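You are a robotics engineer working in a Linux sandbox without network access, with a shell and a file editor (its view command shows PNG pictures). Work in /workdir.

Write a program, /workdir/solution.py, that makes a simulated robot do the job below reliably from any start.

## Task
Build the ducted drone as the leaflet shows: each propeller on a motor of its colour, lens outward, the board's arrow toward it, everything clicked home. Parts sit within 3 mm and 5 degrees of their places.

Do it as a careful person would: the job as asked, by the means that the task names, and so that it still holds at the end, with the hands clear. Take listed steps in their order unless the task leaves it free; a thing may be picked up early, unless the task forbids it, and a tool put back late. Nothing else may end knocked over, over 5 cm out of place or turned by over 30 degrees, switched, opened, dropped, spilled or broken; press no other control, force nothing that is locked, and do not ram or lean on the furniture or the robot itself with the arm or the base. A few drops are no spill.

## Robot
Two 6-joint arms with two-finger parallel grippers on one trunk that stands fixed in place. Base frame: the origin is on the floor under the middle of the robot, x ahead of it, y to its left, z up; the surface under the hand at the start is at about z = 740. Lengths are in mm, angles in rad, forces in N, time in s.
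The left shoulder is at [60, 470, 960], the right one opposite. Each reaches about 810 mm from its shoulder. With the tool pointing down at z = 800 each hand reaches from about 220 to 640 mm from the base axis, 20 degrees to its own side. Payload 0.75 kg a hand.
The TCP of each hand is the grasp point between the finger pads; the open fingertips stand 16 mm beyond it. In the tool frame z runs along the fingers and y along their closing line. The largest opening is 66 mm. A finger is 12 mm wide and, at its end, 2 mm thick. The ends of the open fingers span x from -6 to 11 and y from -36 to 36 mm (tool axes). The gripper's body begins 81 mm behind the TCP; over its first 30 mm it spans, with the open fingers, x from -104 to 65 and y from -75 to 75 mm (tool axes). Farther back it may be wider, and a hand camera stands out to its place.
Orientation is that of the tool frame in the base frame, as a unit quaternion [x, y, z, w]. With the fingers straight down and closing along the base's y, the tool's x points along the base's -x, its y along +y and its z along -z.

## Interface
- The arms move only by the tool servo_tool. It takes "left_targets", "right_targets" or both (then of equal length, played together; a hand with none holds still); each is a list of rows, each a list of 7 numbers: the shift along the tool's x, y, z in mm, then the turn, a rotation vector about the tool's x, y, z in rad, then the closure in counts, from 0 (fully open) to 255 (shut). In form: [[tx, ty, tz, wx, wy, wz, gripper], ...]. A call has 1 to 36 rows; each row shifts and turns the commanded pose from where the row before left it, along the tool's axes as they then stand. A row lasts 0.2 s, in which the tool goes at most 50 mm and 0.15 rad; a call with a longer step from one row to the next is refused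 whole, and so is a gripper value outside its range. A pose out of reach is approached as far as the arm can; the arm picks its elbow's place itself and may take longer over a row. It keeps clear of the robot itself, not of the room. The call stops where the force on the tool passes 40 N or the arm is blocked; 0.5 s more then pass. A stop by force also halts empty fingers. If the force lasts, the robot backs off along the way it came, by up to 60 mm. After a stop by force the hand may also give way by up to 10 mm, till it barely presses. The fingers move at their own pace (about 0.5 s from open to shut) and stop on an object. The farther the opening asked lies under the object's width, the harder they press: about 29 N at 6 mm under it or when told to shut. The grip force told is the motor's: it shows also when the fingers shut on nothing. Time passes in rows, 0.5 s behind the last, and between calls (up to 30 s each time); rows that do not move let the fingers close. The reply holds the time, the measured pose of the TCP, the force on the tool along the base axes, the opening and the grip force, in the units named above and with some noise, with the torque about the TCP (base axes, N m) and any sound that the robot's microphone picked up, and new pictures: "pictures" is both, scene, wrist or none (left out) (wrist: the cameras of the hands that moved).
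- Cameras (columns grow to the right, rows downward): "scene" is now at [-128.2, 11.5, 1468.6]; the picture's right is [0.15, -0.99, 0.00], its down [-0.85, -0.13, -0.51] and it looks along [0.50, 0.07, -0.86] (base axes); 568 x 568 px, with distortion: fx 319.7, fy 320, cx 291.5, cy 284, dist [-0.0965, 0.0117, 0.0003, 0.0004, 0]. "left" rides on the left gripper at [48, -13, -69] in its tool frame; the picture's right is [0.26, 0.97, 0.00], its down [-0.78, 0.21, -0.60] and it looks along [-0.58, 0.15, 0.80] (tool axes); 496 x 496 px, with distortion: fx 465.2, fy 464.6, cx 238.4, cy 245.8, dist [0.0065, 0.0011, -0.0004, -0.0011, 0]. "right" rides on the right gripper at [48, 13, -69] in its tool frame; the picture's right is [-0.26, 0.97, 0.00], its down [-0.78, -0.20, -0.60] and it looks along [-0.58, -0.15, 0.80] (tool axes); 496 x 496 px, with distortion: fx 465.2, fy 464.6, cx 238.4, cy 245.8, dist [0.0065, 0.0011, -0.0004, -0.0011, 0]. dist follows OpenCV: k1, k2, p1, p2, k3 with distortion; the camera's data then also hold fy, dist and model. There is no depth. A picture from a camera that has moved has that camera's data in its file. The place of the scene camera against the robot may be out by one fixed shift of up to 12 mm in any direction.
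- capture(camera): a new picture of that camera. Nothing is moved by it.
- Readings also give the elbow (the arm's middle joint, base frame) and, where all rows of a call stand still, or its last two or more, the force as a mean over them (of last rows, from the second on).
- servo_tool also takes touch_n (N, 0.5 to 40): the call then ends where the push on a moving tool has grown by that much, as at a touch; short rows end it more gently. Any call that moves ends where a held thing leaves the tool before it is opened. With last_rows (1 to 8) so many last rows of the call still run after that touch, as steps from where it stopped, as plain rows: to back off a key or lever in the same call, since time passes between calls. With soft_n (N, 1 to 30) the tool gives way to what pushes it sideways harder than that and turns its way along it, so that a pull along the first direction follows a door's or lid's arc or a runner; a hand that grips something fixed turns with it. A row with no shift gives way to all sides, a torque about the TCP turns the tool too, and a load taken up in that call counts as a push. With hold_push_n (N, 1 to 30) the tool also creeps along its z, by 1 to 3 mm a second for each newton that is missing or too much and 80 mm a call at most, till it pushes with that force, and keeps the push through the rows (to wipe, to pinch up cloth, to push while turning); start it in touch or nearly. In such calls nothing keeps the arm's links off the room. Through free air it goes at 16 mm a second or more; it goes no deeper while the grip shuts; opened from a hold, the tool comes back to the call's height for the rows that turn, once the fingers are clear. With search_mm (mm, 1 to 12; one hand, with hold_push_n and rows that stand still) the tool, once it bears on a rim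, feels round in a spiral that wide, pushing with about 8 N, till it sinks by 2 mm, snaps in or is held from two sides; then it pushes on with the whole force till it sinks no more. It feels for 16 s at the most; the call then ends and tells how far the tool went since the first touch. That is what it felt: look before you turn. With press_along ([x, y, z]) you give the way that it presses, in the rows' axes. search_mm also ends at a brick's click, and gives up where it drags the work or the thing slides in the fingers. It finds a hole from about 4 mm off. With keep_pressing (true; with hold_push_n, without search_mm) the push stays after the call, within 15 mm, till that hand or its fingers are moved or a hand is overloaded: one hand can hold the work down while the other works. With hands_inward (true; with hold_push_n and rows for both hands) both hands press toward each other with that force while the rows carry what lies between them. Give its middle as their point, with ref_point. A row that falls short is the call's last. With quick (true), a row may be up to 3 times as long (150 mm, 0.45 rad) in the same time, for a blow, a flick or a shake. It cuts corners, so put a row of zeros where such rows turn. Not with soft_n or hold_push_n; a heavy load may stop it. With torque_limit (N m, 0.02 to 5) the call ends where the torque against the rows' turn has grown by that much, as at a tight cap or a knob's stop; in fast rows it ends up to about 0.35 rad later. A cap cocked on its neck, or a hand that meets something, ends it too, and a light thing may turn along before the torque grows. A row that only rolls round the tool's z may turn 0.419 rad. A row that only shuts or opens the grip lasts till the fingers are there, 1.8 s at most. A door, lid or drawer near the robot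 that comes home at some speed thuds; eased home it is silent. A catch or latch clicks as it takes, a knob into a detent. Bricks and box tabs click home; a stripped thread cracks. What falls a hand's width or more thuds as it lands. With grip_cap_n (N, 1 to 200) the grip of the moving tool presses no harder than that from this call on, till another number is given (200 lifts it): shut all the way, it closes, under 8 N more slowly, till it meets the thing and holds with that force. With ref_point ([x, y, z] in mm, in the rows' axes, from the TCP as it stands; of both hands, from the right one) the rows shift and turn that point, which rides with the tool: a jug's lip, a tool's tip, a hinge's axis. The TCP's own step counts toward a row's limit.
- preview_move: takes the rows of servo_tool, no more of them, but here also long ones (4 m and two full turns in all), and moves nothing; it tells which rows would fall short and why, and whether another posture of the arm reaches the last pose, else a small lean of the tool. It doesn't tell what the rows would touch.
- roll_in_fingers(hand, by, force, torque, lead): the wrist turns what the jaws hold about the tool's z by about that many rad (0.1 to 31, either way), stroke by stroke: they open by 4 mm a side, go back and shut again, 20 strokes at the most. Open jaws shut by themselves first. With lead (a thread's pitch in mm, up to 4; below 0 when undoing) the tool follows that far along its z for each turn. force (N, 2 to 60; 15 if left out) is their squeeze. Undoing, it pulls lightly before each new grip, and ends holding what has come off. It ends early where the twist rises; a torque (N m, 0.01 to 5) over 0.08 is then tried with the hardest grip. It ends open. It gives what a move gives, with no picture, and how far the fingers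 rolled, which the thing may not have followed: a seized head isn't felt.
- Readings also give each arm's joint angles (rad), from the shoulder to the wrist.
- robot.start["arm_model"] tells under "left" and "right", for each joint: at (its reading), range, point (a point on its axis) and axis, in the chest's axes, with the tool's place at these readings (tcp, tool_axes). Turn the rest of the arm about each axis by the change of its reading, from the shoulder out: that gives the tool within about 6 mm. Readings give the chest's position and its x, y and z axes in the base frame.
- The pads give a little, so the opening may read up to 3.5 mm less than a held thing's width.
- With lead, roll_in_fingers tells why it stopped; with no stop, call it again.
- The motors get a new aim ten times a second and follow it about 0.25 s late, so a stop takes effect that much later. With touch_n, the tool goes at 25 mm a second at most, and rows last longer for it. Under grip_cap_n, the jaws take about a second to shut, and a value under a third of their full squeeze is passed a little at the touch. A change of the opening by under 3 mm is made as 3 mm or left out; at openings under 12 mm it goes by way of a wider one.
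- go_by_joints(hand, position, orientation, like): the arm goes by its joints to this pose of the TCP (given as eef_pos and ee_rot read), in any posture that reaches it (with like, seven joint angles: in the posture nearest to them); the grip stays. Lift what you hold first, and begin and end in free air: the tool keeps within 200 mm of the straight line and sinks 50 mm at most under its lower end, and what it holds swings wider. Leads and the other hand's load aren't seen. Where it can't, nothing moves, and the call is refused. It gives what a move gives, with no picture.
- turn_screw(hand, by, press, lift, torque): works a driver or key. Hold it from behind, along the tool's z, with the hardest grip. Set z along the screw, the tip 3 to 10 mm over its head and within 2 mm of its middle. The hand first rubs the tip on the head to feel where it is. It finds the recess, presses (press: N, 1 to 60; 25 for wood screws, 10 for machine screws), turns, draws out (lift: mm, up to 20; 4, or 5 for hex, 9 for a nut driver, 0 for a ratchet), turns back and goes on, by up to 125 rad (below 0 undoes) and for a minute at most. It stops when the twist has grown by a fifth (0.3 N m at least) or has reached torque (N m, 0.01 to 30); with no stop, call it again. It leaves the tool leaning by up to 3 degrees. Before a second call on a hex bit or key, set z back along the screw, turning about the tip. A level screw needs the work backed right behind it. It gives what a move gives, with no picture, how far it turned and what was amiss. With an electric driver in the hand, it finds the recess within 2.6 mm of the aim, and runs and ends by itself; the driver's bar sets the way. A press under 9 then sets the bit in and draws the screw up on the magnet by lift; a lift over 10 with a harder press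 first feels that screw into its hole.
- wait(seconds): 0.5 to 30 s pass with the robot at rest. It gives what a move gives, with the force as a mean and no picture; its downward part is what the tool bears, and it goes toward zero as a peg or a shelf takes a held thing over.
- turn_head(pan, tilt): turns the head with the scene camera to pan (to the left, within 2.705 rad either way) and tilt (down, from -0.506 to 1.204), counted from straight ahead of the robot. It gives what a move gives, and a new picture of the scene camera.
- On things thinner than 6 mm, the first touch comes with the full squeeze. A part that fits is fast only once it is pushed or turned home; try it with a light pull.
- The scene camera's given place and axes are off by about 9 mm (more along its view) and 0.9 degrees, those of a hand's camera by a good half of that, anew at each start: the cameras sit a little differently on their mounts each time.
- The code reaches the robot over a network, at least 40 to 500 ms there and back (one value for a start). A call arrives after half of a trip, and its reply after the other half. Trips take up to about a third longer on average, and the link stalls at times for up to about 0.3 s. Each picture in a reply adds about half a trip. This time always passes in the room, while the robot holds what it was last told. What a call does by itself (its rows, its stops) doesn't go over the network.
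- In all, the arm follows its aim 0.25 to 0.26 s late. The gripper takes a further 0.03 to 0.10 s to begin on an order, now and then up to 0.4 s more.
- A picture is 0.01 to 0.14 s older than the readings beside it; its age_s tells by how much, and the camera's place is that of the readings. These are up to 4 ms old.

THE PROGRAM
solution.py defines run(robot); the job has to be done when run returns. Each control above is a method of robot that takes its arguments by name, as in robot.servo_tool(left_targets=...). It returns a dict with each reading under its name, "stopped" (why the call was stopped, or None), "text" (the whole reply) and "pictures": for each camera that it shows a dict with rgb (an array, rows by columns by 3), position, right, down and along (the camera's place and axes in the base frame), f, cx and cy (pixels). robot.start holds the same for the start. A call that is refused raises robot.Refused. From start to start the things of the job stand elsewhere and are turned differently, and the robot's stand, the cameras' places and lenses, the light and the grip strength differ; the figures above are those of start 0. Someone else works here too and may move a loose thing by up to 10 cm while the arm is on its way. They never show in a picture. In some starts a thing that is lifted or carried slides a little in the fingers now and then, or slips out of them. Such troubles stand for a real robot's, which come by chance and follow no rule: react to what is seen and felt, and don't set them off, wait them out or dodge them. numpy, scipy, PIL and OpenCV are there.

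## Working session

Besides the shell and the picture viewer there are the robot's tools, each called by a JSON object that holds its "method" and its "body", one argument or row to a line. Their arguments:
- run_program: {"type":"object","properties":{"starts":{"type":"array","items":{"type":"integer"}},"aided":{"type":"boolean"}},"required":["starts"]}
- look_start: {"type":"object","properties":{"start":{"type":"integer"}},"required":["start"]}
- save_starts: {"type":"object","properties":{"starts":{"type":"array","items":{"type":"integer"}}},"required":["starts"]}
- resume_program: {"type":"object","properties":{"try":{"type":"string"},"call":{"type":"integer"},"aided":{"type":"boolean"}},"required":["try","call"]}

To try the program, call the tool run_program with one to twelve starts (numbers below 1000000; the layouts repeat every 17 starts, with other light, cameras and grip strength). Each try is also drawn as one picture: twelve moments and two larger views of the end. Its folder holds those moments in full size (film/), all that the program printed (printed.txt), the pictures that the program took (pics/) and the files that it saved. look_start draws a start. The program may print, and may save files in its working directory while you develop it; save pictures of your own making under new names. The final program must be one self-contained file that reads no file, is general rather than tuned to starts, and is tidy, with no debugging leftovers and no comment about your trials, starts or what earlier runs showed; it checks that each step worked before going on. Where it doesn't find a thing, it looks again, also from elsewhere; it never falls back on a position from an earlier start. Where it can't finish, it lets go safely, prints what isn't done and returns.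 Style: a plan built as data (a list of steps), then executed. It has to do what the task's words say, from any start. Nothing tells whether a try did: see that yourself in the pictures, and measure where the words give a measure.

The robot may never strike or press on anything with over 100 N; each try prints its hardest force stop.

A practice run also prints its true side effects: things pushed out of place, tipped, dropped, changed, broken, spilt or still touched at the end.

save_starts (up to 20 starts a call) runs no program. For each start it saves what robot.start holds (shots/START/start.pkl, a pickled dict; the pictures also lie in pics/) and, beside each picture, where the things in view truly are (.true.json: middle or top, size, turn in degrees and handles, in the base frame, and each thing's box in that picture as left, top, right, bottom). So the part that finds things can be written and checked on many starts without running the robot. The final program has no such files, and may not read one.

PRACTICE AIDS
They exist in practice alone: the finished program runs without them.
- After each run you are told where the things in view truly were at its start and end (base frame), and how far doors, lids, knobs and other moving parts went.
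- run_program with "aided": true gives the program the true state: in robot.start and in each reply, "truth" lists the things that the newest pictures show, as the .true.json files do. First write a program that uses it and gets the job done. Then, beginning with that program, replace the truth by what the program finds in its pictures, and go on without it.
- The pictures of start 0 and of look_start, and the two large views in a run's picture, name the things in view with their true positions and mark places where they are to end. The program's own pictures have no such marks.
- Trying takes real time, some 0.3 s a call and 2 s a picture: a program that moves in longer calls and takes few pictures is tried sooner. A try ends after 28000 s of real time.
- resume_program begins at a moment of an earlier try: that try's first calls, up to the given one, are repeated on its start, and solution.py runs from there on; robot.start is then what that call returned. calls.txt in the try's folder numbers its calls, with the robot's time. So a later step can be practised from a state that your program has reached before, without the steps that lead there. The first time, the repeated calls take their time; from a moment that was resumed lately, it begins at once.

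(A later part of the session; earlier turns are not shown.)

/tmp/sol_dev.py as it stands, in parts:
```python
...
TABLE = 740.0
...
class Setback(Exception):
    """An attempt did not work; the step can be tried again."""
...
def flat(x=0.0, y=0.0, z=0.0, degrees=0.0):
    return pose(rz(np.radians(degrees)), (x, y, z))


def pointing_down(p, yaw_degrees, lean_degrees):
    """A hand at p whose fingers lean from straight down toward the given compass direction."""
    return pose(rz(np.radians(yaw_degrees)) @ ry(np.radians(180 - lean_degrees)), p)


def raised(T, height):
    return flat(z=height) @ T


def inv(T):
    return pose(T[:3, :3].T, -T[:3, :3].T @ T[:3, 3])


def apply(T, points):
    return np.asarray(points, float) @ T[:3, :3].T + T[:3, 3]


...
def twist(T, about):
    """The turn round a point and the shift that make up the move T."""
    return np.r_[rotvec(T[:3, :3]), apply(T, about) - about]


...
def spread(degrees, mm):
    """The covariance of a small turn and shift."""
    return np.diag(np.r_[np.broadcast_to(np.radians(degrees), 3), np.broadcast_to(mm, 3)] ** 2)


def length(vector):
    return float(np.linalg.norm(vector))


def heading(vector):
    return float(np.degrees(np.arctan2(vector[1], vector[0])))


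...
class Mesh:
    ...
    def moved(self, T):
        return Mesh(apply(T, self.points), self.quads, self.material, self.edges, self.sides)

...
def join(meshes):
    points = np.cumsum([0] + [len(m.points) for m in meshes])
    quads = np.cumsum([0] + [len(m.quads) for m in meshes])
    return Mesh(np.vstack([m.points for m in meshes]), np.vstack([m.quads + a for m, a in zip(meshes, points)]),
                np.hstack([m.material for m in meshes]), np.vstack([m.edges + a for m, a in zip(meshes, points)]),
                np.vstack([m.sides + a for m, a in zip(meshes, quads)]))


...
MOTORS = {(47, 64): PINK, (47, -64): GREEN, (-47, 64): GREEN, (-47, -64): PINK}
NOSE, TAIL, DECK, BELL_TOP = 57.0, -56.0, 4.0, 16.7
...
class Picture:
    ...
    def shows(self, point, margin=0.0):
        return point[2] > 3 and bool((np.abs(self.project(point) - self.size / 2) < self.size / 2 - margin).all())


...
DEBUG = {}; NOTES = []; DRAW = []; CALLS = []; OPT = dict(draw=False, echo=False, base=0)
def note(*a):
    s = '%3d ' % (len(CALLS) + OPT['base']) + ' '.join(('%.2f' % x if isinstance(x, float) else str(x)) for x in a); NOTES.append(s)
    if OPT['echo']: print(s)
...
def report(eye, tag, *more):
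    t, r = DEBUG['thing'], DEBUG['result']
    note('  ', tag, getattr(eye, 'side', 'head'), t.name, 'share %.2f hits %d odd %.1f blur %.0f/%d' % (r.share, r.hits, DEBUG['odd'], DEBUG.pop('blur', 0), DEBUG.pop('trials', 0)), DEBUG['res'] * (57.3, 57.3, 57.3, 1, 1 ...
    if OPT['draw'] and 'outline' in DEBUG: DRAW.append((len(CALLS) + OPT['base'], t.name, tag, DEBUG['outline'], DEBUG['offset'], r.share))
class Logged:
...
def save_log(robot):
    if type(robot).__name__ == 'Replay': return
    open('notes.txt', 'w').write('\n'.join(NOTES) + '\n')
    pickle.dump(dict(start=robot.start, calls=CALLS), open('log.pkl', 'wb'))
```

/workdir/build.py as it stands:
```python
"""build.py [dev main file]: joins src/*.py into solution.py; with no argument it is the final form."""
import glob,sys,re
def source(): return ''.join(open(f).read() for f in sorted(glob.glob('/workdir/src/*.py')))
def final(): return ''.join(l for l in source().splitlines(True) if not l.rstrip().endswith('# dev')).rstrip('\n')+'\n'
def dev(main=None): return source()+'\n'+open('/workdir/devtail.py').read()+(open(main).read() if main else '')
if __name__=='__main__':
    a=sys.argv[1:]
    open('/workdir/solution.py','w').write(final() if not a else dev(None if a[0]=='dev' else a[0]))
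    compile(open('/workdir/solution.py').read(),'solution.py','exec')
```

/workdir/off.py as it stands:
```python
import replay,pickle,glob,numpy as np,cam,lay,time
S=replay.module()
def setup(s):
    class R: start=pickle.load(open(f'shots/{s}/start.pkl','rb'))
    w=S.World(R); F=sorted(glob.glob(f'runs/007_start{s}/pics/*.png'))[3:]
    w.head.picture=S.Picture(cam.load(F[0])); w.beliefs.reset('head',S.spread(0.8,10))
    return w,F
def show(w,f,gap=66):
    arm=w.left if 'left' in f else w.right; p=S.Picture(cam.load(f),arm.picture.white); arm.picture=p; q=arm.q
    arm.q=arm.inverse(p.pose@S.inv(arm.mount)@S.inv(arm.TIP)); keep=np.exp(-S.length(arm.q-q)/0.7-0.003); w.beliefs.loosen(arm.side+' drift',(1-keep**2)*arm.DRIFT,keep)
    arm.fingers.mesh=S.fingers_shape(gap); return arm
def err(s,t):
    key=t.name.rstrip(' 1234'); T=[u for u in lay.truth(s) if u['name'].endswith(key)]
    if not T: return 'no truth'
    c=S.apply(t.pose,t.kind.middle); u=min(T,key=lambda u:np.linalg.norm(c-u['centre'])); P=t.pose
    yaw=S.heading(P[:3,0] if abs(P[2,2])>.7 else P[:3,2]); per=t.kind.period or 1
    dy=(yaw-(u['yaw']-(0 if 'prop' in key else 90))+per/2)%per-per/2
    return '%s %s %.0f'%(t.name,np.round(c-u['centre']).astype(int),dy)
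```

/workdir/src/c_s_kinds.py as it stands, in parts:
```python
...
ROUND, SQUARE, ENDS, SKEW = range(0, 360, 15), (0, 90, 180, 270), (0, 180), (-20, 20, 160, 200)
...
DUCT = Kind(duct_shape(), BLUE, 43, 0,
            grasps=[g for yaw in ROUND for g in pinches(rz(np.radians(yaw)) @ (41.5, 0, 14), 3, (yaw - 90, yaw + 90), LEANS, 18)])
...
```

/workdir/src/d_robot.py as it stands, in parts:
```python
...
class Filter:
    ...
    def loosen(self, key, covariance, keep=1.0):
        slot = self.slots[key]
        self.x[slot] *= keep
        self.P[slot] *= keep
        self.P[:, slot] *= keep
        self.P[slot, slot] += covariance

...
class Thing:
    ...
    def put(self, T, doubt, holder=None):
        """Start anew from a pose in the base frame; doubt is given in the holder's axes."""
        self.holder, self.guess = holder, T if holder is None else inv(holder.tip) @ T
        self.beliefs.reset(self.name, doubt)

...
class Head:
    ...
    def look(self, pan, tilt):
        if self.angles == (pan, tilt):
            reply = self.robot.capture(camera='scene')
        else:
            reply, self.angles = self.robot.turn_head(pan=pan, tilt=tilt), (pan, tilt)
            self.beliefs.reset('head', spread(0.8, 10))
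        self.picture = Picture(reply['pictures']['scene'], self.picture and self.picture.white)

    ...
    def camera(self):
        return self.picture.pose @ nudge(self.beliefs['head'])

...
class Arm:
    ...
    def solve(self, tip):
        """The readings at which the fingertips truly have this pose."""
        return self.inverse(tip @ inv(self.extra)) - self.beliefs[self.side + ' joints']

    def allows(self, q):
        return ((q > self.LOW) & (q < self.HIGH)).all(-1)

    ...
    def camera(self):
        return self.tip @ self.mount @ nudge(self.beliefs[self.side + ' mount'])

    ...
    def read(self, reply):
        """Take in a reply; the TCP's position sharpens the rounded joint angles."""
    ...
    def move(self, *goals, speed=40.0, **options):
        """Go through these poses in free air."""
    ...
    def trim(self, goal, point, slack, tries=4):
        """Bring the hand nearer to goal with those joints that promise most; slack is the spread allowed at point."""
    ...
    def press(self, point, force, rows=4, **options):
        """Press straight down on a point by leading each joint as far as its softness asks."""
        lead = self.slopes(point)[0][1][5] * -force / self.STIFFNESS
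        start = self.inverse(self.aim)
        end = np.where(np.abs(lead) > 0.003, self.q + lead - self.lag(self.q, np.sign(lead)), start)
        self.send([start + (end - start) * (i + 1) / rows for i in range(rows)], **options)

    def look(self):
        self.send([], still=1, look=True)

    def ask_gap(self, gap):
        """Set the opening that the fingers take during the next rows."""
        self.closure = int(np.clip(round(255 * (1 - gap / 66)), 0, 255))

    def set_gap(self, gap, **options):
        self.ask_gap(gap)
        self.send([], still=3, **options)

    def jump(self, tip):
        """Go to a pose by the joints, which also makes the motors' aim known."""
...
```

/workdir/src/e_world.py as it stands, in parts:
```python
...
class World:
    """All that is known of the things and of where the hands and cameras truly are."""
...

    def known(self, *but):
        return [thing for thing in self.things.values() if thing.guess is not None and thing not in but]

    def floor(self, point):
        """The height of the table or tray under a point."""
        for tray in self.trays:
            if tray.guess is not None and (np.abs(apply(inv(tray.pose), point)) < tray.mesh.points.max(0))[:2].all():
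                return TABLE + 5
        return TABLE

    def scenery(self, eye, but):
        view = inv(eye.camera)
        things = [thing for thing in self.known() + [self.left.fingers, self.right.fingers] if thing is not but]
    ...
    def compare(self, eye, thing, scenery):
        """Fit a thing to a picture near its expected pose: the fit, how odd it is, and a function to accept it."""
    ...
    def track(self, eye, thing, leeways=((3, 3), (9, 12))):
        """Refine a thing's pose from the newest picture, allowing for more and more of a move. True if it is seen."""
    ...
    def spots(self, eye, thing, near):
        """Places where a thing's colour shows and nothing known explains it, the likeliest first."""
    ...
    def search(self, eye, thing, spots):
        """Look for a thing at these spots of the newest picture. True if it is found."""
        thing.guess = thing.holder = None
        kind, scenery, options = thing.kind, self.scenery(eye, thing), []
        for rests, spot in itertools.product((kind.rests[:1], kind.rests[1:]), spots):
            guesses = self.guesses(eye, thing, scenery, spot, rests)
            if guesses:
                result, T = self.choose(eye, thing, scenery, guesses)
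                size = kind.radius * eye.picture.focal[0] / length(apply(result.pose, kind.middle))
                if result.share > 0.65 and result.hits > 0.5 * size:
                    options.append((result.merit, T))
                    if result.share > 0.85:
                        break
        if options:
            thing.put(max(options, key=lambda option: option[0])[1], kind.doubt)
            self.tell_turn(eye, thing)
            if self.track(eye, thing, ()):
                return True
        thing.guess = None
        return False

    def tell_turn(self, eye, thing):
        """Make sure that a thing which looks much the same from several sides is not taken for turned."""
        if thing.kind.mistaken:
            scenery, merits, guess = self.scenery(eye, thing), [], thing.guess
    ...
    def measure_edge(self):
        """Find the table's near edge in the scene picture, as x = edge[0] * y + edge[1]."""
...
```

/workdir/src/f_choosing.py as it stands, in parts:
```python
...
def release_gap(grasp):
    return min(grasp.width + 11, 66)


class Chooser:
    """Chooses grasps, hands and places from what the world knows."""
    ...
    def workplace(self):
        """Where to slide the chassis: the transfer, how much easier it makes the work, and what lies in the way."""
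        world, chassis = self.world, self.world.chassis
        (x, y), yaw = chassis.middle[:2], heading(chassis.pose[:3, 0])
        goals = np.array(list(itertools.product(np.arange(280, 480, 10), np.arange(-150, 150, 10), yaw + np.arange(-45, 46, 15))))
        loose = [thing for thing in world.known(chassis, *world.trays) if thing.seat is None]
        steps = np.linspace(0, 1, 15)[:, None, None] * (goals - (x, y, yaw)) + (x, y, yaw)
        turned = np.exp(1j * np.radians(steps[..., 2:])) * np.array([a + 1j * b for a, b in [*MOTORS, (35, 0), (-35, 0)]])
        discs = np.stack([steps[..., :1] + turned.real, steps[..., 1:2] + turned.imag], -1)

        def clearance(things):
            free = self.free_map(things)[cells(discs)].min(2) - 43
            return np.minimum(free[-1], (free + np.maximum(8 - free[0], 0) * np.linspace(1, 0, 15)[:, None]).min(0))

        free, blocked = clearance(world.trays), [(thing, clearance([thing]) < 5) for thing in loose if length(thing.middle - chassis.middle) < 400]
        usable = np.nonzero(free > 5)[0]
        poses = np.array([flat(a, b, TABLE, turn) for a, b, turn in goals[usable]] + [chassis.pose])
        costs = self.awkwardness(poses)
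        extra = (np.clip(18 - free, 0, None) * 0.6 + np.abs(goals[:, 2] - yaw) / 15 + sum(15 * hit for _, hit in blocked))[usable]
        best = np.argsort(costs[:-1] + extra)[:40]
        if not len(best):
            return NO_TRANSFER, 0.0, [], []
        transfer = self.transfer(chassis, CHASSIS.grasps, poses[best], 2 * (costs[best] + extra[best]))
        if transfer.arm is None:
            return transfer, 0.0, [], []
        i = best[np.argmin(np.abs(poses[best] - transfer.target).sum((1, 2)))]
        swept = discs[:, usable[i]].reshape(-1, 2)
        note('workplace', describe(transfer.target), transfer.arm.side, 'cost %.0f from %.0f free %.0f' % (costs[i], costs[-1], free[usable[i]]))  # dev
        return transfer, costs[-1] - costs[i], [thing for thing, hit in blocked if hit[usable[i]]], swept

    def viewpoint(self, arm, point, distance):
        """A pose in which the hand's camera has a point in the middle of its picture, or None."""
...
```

View /workdir/start0/pics/000_scene.png

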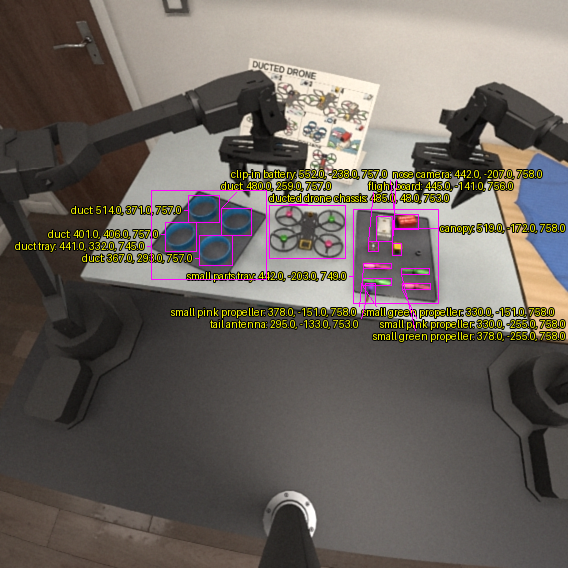

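```bash
cd /workdir && cat > src/g_skills.py <<'EOF'
# ====================================================================== skills
CLEAR = TABLE + 115
Seat = namedtuple('Seat', 'pose entry turns force')


class Hands:
    """What the two hands can do: look, take, put down and press in."""

    def __init__(self, robot):
        self.world = World(robot)
        self.chooser = Chooser(self.world)

    def other(self, arm):
        return self.world.left if arm is self.world.right else self.world.right

    # ---- getting about
    @staticmethod
    def home(arm):
        return pointing_down((290, np.copysign(500, arm.shoulder[1]), 990), 0, 0)

    @staticmethod
    def above(arm, tip):
        """The pose straight over this one, as near to the clear height as the arm can take it; none if it is that high."""
        for rise in np.arange(CLEAR - tip[2, 3], 8, -10):
            if arm.allows(arm.solve(raised(tip, rise))):
                return [raised(tip, rise)]
        return []

    def park(self, arm):
        if length((arm.tip - self.home(arm))[:3, 3]) > 60:
            arm.move(*self.above(arm, arm.tip), self.home(arm))

    def travel(self, arm, goal, alone=True):
        """Go to a pose over everything on the table, and take a picture there."""
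        if alone:
            self.park(self.other(arm))
        start = arm.tip
        near = (np.abs(twist(goal @ inv(start), start[:3, 3])) < (0.2, 0.2, 0.2, 20, 20, 200)).all()
        arm.move(*([] if near else self.above(arm, start) + self.above(arm, goal)), goal, still=1, look=True)

    # ---- looking
    def overview(self, pan=0.0):
        for arm in self.world.arms:
            self.park(arm)
        self.world.head.look(pan, 0.95)

    def view(self, point, distance=190):
        """Turn the camera of the nearer empty hand on a point, and check what is known against its picture."""
        world = self.world
        for arm in sorted(world.arms, key=lambda arm: length(point - arm.shoulder)):
            tip = None if world.held(arm) else self.chooser.viewpoint(arm, point, distance)
            if tip is not None:
                arm.ask_gap(66)
                self.travel(arm, tip)
                world.track(arm, arm.fingers, ())
                for thing in world.known():
                    if thing.holder is None and arm.picture.shows(apply(inv(arm.camera), thing.middle), -thing.kind.radius):
                        world.track(arm, thing, ())
                return arm
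        return None

    def find(self, thing, near):
        """Find a thing: from where its colour shows in the scene picture, by a hand's camera."""
        world = self.world
        for spot in world.spots(world.head, thing, near):
            for arm in [arm for arm in world.arms if arm.picture.fresh and arm.picture.shows(apply(inv(arm.camera), spot), 90)] + [None]:
                arm = arm or self.view(spot)
                if arm and world.search(arm, thing, world.spots(arm, thing, spot)[:3]):
                    return True
        return False

    def see(self, arm, *things):
        for thing in things:
            if not self.world.track(arm, thing):
                raise Setback(f'the {thing.name} is not where it was')

    def align(self, arm, goal, point, slack, things, rounds=4):
        """Look and correct till the hand is at goal(), which follows what is seen. True if it got there."""
        for _ in range(rounds):
            if np.abs(twist(goal() @ inv(arm.tip), point()) / np.diag(slack) ** 0.5).max() < 1:
                return True
            arm.trim(goal(), point(), slack)
            arm.look()
            self.see(arm, *things)
            note('  align', twist(goal() @ inv(arm.tip), point()) * (57.3, 57.3, 57.3, 1, 1, 1))  # dev
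        return False

    # ---- taking
    def reach(self, arm, thing, grasp):
        """Bring the open fingers round a thing and shut them on it."""
        def tip(height=0.0):
            return raised(thing.pose @ grasp.tip, height)

        arm.ask_gap(66)
        self.travel(arm, tip(65))
        self.world.track(arm, arm.fingers, ())
        self.see(arm, thing)
        arm.ask_gap(grasp.gap)
        arm.move(tip(24), speed=15, still=1, look=True)
        self.see(arm, thing)
        arm.trim(tip(24), tip(24)[:3, 3], spread(3, (2, 2, 4)))
        arm.move(tip(1), speed=8, still=1, look=True)
        self.see(arm, thing)
        self.align(arm, tip, lambda: tip()[:3, 3], spread(2, 1.2), [thing], 2)
        arm.set_gap(0)
        note('grip', thing.name, 'gap', arm.gap, 'off', twist(inv(tip()) @ arm.tip, np.zeros(3)) * (57.3, 57.3, 57.3, 1, 1, 1))  # dev
        if not -4.5 < arm.gap - grasp.width < 3:
            raise Setback(f'the fingers did not close on the {thing.name} as they should')

    def pick(self, arm, thing, grasp):
        self.reach(arm, thing, grasp)
        aside = (inv(arm.tip) @ thing.pose @ grasp.tip)[1, 3]
        thing.put(arm.tip @ flat(y=-aside) @ inv(arm.tip) @ thing.pose, spread((2, 2, 3), (1, 0.5, 1)), arm)
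        arm.move(raised(arm.tip, 14), speed=5)
        arm.move(raised(arm.tip, 45), speed=20, still=1, look=True)
        self.see(arm, thing)

    def let_go(self, arm, gap, rise=45):
        thing = self.world.held(arm)
        if thing:
            thing.put(thing.pose, thing.kind.doubt)
        arm.set_gap(gap)
        arm.move(raised(arm.tip, rise), speed=12, still=1, look=True)

    # ---- the chassis
    def slide(self, transfer):
        """Take the chassis by a motor and slide it over the table."""
        arm, grasp, chassis = transfer.arm, transfer.grasp, self.world.chassis
        self.reach(arm, chassis, grasp)
        height = arm.tip[2, 3] + 3
        goal = transfer.target @ grasp.tip
        arm.move(raised(arm.tip, 3), raised(goal, height - goal[2, 3]), speed=14, still=1)
        end = arm.tip @ inv(grasp.tip)
        chassis.put(flat(*end[:2, 3], TABLE, heading(end[:3, 0])), spread((0.1, 0.1, 8), (5, 5, 0.3)))
        self.let_go(arm, grasp.gap)
        self.see(arm, chassis)

    def insert(self, arm, thing, seat, grasp):
        chassis = self.world.chassis

        def place(height):
            return chassis.pose @ raised(seat.pose, height)

        def tip(height):
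            return place(height) @ inv(thing.local)

        def off():
            return twist(inv(place(0)) @ thing.pose, np.zeros(3)) * (57.3, 57.3, 57.3, 1, 1, 1)

        self.travel(arm, tip(seat.entry + 35))
        self.see(arm, thing, chassis)
        arm.move(tip(seat.entry + 10), speed=10, still=1, look=True)
        self.see(arm, thing, chassis)
        note('  over', off())  # dev
        self.align(arm, lambda: tip(seat.entry + 2.5), lambda: place(seat.entry)[:3, 3], spread(1, (0.5, 0.5, 1.5)), [thing, chassis])
        note('  aligned', off())  # dev
        arm.move(tip(seat.entry - 3), speed=2, still=1, look=True)
        self.see(arm, thing, chassis)
        note('  entered', off(), arm.force)  # dev
        arm.move(tip(0), speed=3, still=1, look=True)
        self.see(arm, thing, chassis)
        note('  down', off(), arm.force)  # dev
        clicks = arm.clicks
        for force in 6, 12, 20, 28:
            if arm.clicks == clicks:
                arm.press(thing.middle, force, still=1, look=True)
                self.world.track(arm, thing)
                self.world.track(arm, chassis)
                note('  pressed', force, off(), arm.force)  # dev
        self.let_go(arm, release_gap(grasp))
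        self.see(arm, chassis, thing)
        note('  left', off())  # dev


EOF
cat > src/h_job.py <<'EOF'
# ====================================================================== the job
class Builder(Hands):
    """The steps of the job."""

    def survey(self):
        world = self.world
        for arm in world.arms:
            world.track(arm, arm.fingers, ())
            arm.jump(self.home(arm))
        self.overview()
        world.measure_edge()
        middle = np.array([450, 0, TABLE])
        for thing, y in zip(world.trays + (world.chassis,), (-250, 310, 30)):
            if not world.search(world.head, thing, world.spots(world.head, thing, middle + (0, y, 0))):
                raise Setback(f'the {thing.name} is not to be seen')
        for thing in world.things.values():
            if thing.kind is DUCT:
                world.search(world.head, thing, world.spots(world.head, thing, world.trays[1].middle))
        for thing in world.things.values():
            if thing.guess is None and not self.find(thing, world.trays[thing.kind is DUCT].middle):
                note('NOT FOUND', thing.name)  # dev

    def place_chassis(self):
        transfer, gain, blockers, swept = self.chooser.workplace()
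        self.slide(transfer)

    def fit(self, name, seat):
        thing, chassis = self.world.things[name], self.world.chassis
        seats = [seat.pose @ flat(degrees=turn) for turn in seat.turns]
        transfer = self.chooser.transfer(thing, thing.kind.grasps, chassis.pose @ np.array(seats))
        note('transfer', name, transfer.cost, transfer.arm and transfer.arm.side)  # dev
        seat = seat._replace(pose=inv(chassis.pose) @ transfer.target)
        self.pick(transfer.arm, thing, transfer.grasp)
        self.insert(transfer.arm, thing, seat, transfer.grasp)
        self.world.mount(thing, seat.pose)


PLAN = [('look over the table', Builder.survey, ()),
        ('slide the chassis within easy reach', Builder.place_chassis, ()),
        ('fit the flight board', Builder.fit, ('flight board', Seat(flat(z=DECK), 12, (0,), 20))),
        ('fit the nose camera', Builder.fit, ('nose camera', Seat(flat(NOSE, z=DECK), 5.2, (0,), 20))),
        ('fit the canopy', Builder.fit, ('canopy', Seat(flat(z=DECK), 12, ENDS, 20)))]
PLAN += [(f'fit {name}', Builder.fit, (name, Seat(flat(*motor, BELL_TOP), 9.3, ROUND, 20)))
         for name, motor in zip(('pink propeller 1', 'green propeller 1', 'green propeller 2', 'pink propeller 2'), MOTORS)]
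PLAN += [(f'fit duct {n}', Builder.fit, (f'duct {n}', Seat(flat(*motor, DECK), 22, ROUND, 20))) for n, motor in enumerate(MOTORS, 1)]
PLAN += [('fit the battery', Builder.fit, ('battery', Seat(flat(z=23), 7.2, ENDS, 20)))]


EOF
python - <<'EOF'
import re
p='/workdir/src/e_world.py'; s=open(p).read()
s=s.replace('''    def known(self, *but):
        return [thing for thing in self.things.values() if thing.guess is not None and thing not in but]
''','''    def known(self, *but):
        """The things whose places are known; what is mounted counts as a part of the chassis."""
        return [thing for thing in self.things.values() if thing.guess is not None and thing.seat is None and thing not in but]

    def held(self, arm):
        return next((thing for thing in self.known() if thing.holder is arm), None)

    def mount(self, thing, seat):
        thing.seat = seat
        self.chassis.mesh = join([self.chassis.mesh, thing.mesh.moved(seat)])
        self.chassis.cloud = np.vstack([self.chassis.cloud, apply(seat, thing.cloud)])
''')
s=s.replace('''            self.tell_turn(eye, thing)
            if self.track(eye, thing, ()):
                return True
        thing.guess = None
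''','''            self.tell_turn(eye, thing)
            result, _, accept = self.compare(eye, thing, scenery)
            report(eye, 'found')  # dev
            if result.share > 0.6:
                self.beliefs.loosen(thing.name, spread((0, 0, 20), (50, 50, 0)))
                accept()
                return True
        thing.guess = None
''')
open(p,'w').write(s)
p='/workdir/src/f_choosing.py'; s=open(p).read()
s=s.replace("loose = [thing for thing in world.known(chassis, *world.trays) if thing.seat is None]","loose = world.known(chassis, *world.trays)")
open(p,'w').write(s)
EOF
cat > m_steps.py <<'EOF'
def run(robot):
    r = Logged(robot)
    try:
        b = OPT['b'] = Builder(r)
        for title, action, arguments in PLAN:
            if not any(k in title for k in STEPS): continue
            note('STEP', title, 'time %.0f' % (CALLS[-1][2]['time'] if CALLS else 0))
            try: action(b, *arguments)
            except Setback as e:
                note('SETBACK', e); print(title, 'SETBACK', e)
                for arm in b.world.arms:
                    if arm.closure > 250 or arm.tip[2, 3] < 800: b.let_go(arm, min(arm.gap + 12, 66))
    except Exception: traceback.print_exc()
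    save_log(robot)
EOF
cat > mk.sh <<'EOF'
#!/bin/bash
# mk.sh "step words,comma separated"
(cat m_steps.py; echo "STEPS = '$1'.split(',')") > /tmp/main_dev.py && python build.py /tmp/main_dev.py
EOF
chmod +x mk.sh; ./mk.sh "look over"
cat > s2.py <<'EOF'
from off import *
import sys
S.OPT['draw']=True
for s in map(int,sys.argv[1:]):
    w,F=setup(s); t0=time.time(); o=[]; H=w.head
    for a in w.arms: w.track(a,a.fingers,())
    for n,y in (('parts tray',-250),('duct tray',310),('chassis',30),('duct 1',310),('duct 2',310),('duct 3',310),('duct 4',310)):
        t=w.things[n]; ok=w.search(H,t,w.spots(H,t,np.array([450,y,740]))); o.append(err(s,t)+' %.2f'%S.DEBUG['result'].share if ok else n+' MISSING')
    w.measure_edge(); print(s,'%.1fs'%(time.time()-t0),' | '.join(o),np.array(w.edge))
    for f in [f for f in F if 'right' in f][-2:]:
        arm=show(w,f); o=[]; t0=time.time(); o.append(str(w.track(arm,w.trays[0],())))
        for t in w.things.values():
            if t.guess is None:
                ok=w.search(arm,t,w.spots(arm,t,w.trays[0].middle)[:3])
                if ok: o.append(err(s,t)+' %.2f'%S.DEBUG['result'].share)
        print('    %.1fs'%(time.time()-t0),' | '.join(o))
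EOF
python s2.py 1 3 8 13
```

```text
1 2.4s parts tray [  7 -18   0] -1 0.98 | duct tray [ 11 -17   0] -1 1.00 | chassis [ 13 -18   0] -0 0.95 | duct 1 [ 12 -19   0] -0 0.97 | duct 2 [ 13 -17   0] 0 0.97 | duct 3 [ 12 -18   0] 0 0.95 | duct 4 [ 11 -18   0] 0 1.00 [  0.   228.75]
    2.3s True | battery [14 -5  0] 0 1.00 | nose camera [ 9 -9  0] 90 1.00 | pink propeller 1 [12 -7 -3] 1 0.94 | green propeller 1 [11 -6 -4] -1 0.92
    1.4s True
3 3.1s parts tray [-3 -3  0] -1 0.99 | duct tray [6 0 1] -1 1.00 | chassis [ 5 -1  0] -1 0.95 | duct 1 [5 0 0] -0 0.88 | duct 2 [6 1 0] -0 0.94 | duct 3 [6 0 0] 0 0.93 | duct 4 [4 1 0] 0 0.98 [  0.01 286.88]
    3.8s True | battery [11 -2  0] -0 1.00 | pink propeller 1 [5 0 2] -0 0.88 | green propeller 1 [7 0 1] -2 0.89 | green propeller 2 [7 1 3] -2 0.90
    2.3s True
8 2.6s parts tray [-8  4  0] 0 0.96 | duct tray [-8  6  0] 1 1.00 | chassis [-4  7  0] 0 0.92 | duct 1 [-8  7  0] 0 0.94 | duct 2 [-7  6  0] -0 0.94 | duct 3 [-8  6  0] -0 0.95 | duct 4 [-7  6  0] -0 1.00 [  0.   231.25]
    3.6s True | battery [7 3 0] 1 1.00 | nose camera [-1 -3 -1] -1 0.88 | antenna [ 5 -2 -2] 2 1.00 | pink propeller 1 [4 0 1] 2 0.91 | green propeller 1 [2 1 0] -0 0.91 | green propeller 2 [5 1 1] -0 0.87
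    1.4s True
13 2.2s parts tray [ 8 -2  0] 0 0.99 | duct tray [4 0 1] 1 1.00 | chassis [10  0  0] 1 0.97 | duct 1 [3 2 0] -0 0.92 | duct 2 [5 1 0] 0 0.97 | duct 3 [3 0 0] 0 1.00 | duct 4 [4 0 0] -0 1.00 [ -0.01 242.5 ]
    3.3s True | battery [ 8 -3  0] -1 1.00 | nose camera [12 -5  0] 1 1.00 | pink propeller 1 [ 7 -4  1] 1 0.90 | green propeller 1 [ 8 -4 -1] -1 0.87 | green propeller 2 [ 8 -3 -1] -0 0.95
    0.4s True | canopy [ 8 -7  0] -0 1.00
```

```bash
cd /workdir && ./mk.sh "look over,slide,board,nose,pink propeller 1,duct 1" && echo ok
```

```text
ok
```

{"method": "run_program", "body": {
  "starts": [0,13]
}}

```text
start 0: the program ran to its end; ended at 247 s after 103 calls; force stops 1, the hardest at 40 N; side effects: kd chassis is still touched; kd camera is still touched; picture: runs/008_start0/film.png
truly, at the start (base frame, mm): ducted drone chassis middle [485.0, 48.0, 753.0], turned -91.0 degrees; flight board middle [445.0, -141.0, 756.0], turned -90.0 degrees; duct middle [401.0, 406.0, 757.0], turned -107.0 degrees; small green propeller middle [330.0, -151.0, 758.0], turned -90.0 degrees; duct middle [514.0, 371.0, 757.0], turned -107.0 degrees; small pink propeller middle [378.0, -151.0, 758.0], turned -90.0 degrees; duct middle [367.0, 293.0, 757.0], turned -107.0 degrees; small pink propeller middle [330.0, -255.0, 758.0], turned -90.0 degrees; duct middle [480.0, 259.0, 757.0], turned -107.0 degrees; small green propeller middle [378.0, -255.0, 758.0], turned -90.0 degrees; nose camera middle [442.0, -207.0, 758.0], turned -90.0 degrees; tail antenna middle [295.0, -133.0, 753.0], turned 77.0 degrees; canopy middle [519.0, -172.0, 758.0], turned 88.0 degrees; clip-in battery middle [552.0, -238.0, 757.0], turned -164.0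 degrees; small parts tray middle [442.0, -203.0, 749.0], turned -90.0 degrees; duct tray middle [441.0, 332.0, 745.0], turned -107.0 degrees
truly, at the end (base frame, mm): ducted drone chassis middle [346.0, -491.0, 989.0], turned -87.0 degrees; flight board middle [345.0, -491.0, 987.0], turned -87.0 degrees; duct middle [401.0, 406.0, 757.0], turned -107.0 degrees; small green propeller middle [340.0, -178.0, 758.0], turned -90.0 degrees; duct middle [267.0, -38.0, 752.0], turned -168.0 degrees; small pink propeller middle [388.0, -179.0, 758.0], turned -95.0 degrees; duct middle [367.0, 293.0, 757.0], turned -107.0 degrees; small pink propeller middle [339.0, -282.0, 758.0], turned -92.0 degrees; duct middle [480.0, 259.0, 757.0], turned -107.0 degrees; small green propeller middle [387.0, -283.0, 758.0], turned -91.0 degrees; nose camera middle [284.0, -495.0, 990.0], turned -87.0 degrees; tail antenna middle [305.0, -162.0, 753.0], turned -101.0 degrees; canopy middle [528.0, -199.0, 758.0], turned 88.0 degrees; clip-in battery middle [561.0, -266.0, 757.0], turned -164.0 degrees; small parts tray middle [451.0, -232.0, 749.0], turned -91.0 degrees
fit the nose camera SETBACK the chassis is not where it was
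fit pink propeller 1 SETBACK the pink propeller 1 is not where it was
fit duct 1 SETBACK the chassis is not where it was

start 13: the program ran to its end; ended at 357 s after 162 calls; force stops 2, the hardest at 40 N; side effects: none; picture: runs/008_start13/film.png
truly, at the start (base frame, mm): ducted drone chassis middle [532.0, 47.0, 753.0], turned 16.0 degrees; flight board middle [454.0, -150.0, 756.0], turned -90.0 degrees; duct middle [378.0, 394.0, 757.0], turned -87.0 degrees; small green propeller middle [338.0, -160.0, 758.0], turned -90.0 degrees; duct middle [496.0, 400.0, 757.0], turned -87.0 degrees; small pink propeller middle [386.0, -160.0, 758.0], turned -90.0 degrees; duct middle [384.0, 276.0, 757.0], turned -87.0 degrees; small pink propeller middle [338.0, -264.0, 758.0], turned -90.0 degrees; duct middle [502.0, 282.0, 757.0], turned -87.0 degrees; small green propeller middle [386.0, -264.0, 758.0], turned -90.0 degrees; nose camera middle [468.0, -219.0, 758.0], turned -110.0 degrees; tail antenna middle [293.0, -111.0, 748.0], turned 175.0 degrees; canopy middle [534.0, -164.0, 758.0], turned -90.0 degrees; clip-in battery middle [713.0, -215.0, 752.0], turned 16.0 degrees; small parts tray middle [450.0, -212.0, 749.0], turned -90.0 degrees; duct tray middle [440.0, 338.0, 745.0], turned -87.0 degrees
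truly, at the end (base frame, mm): ducted drone chassis middle [349.0, 8.0, 753.0], turned -15.0 degrees; flight board middle [349.0, 7.0, 750.0], turned -15.0 degrees; duct middle [378.0, 394.0, 757.0], turned -87.0 degrees; small green propeller middle [338.0, -160.0, 758.0], turned -90.0 degrees; duct middle [399.0, -55.0, 760.0], turned -92.0 degrees; small pink propeller middle [399.0, -54.0, 764.0], turned -136.0 degrees; duct middle [384.0, 276.0, 757.0], turned -87.0 degrees; small pink propeller middle [338.0, -264.0, 758.0], turned -90.0 degrees; duct middle [502.0, 282.0, 757.0], turned -87.0 degrees; small green propeller middle [386.0, -264.0, 758.0], turned -90.0 degrees; nose camera middle [334.0, -51.0, 760.0], turned -15.0 degrees; tail antenna middle [293.0, -111.0, 748.0], turned 175.0 degrees; canopy middle [534.0, -164.0, 758.0], turned -90.0 degrees; clip-in battery middle [713.0, -215.0, 752.0], turned 16.0 degrees; small parts tray middle [450.0, -212.0, 749.0], turned -90.0 degrees; duct tray middle [440.0, 338.0, 745.0], turned -87.0 degrees
```

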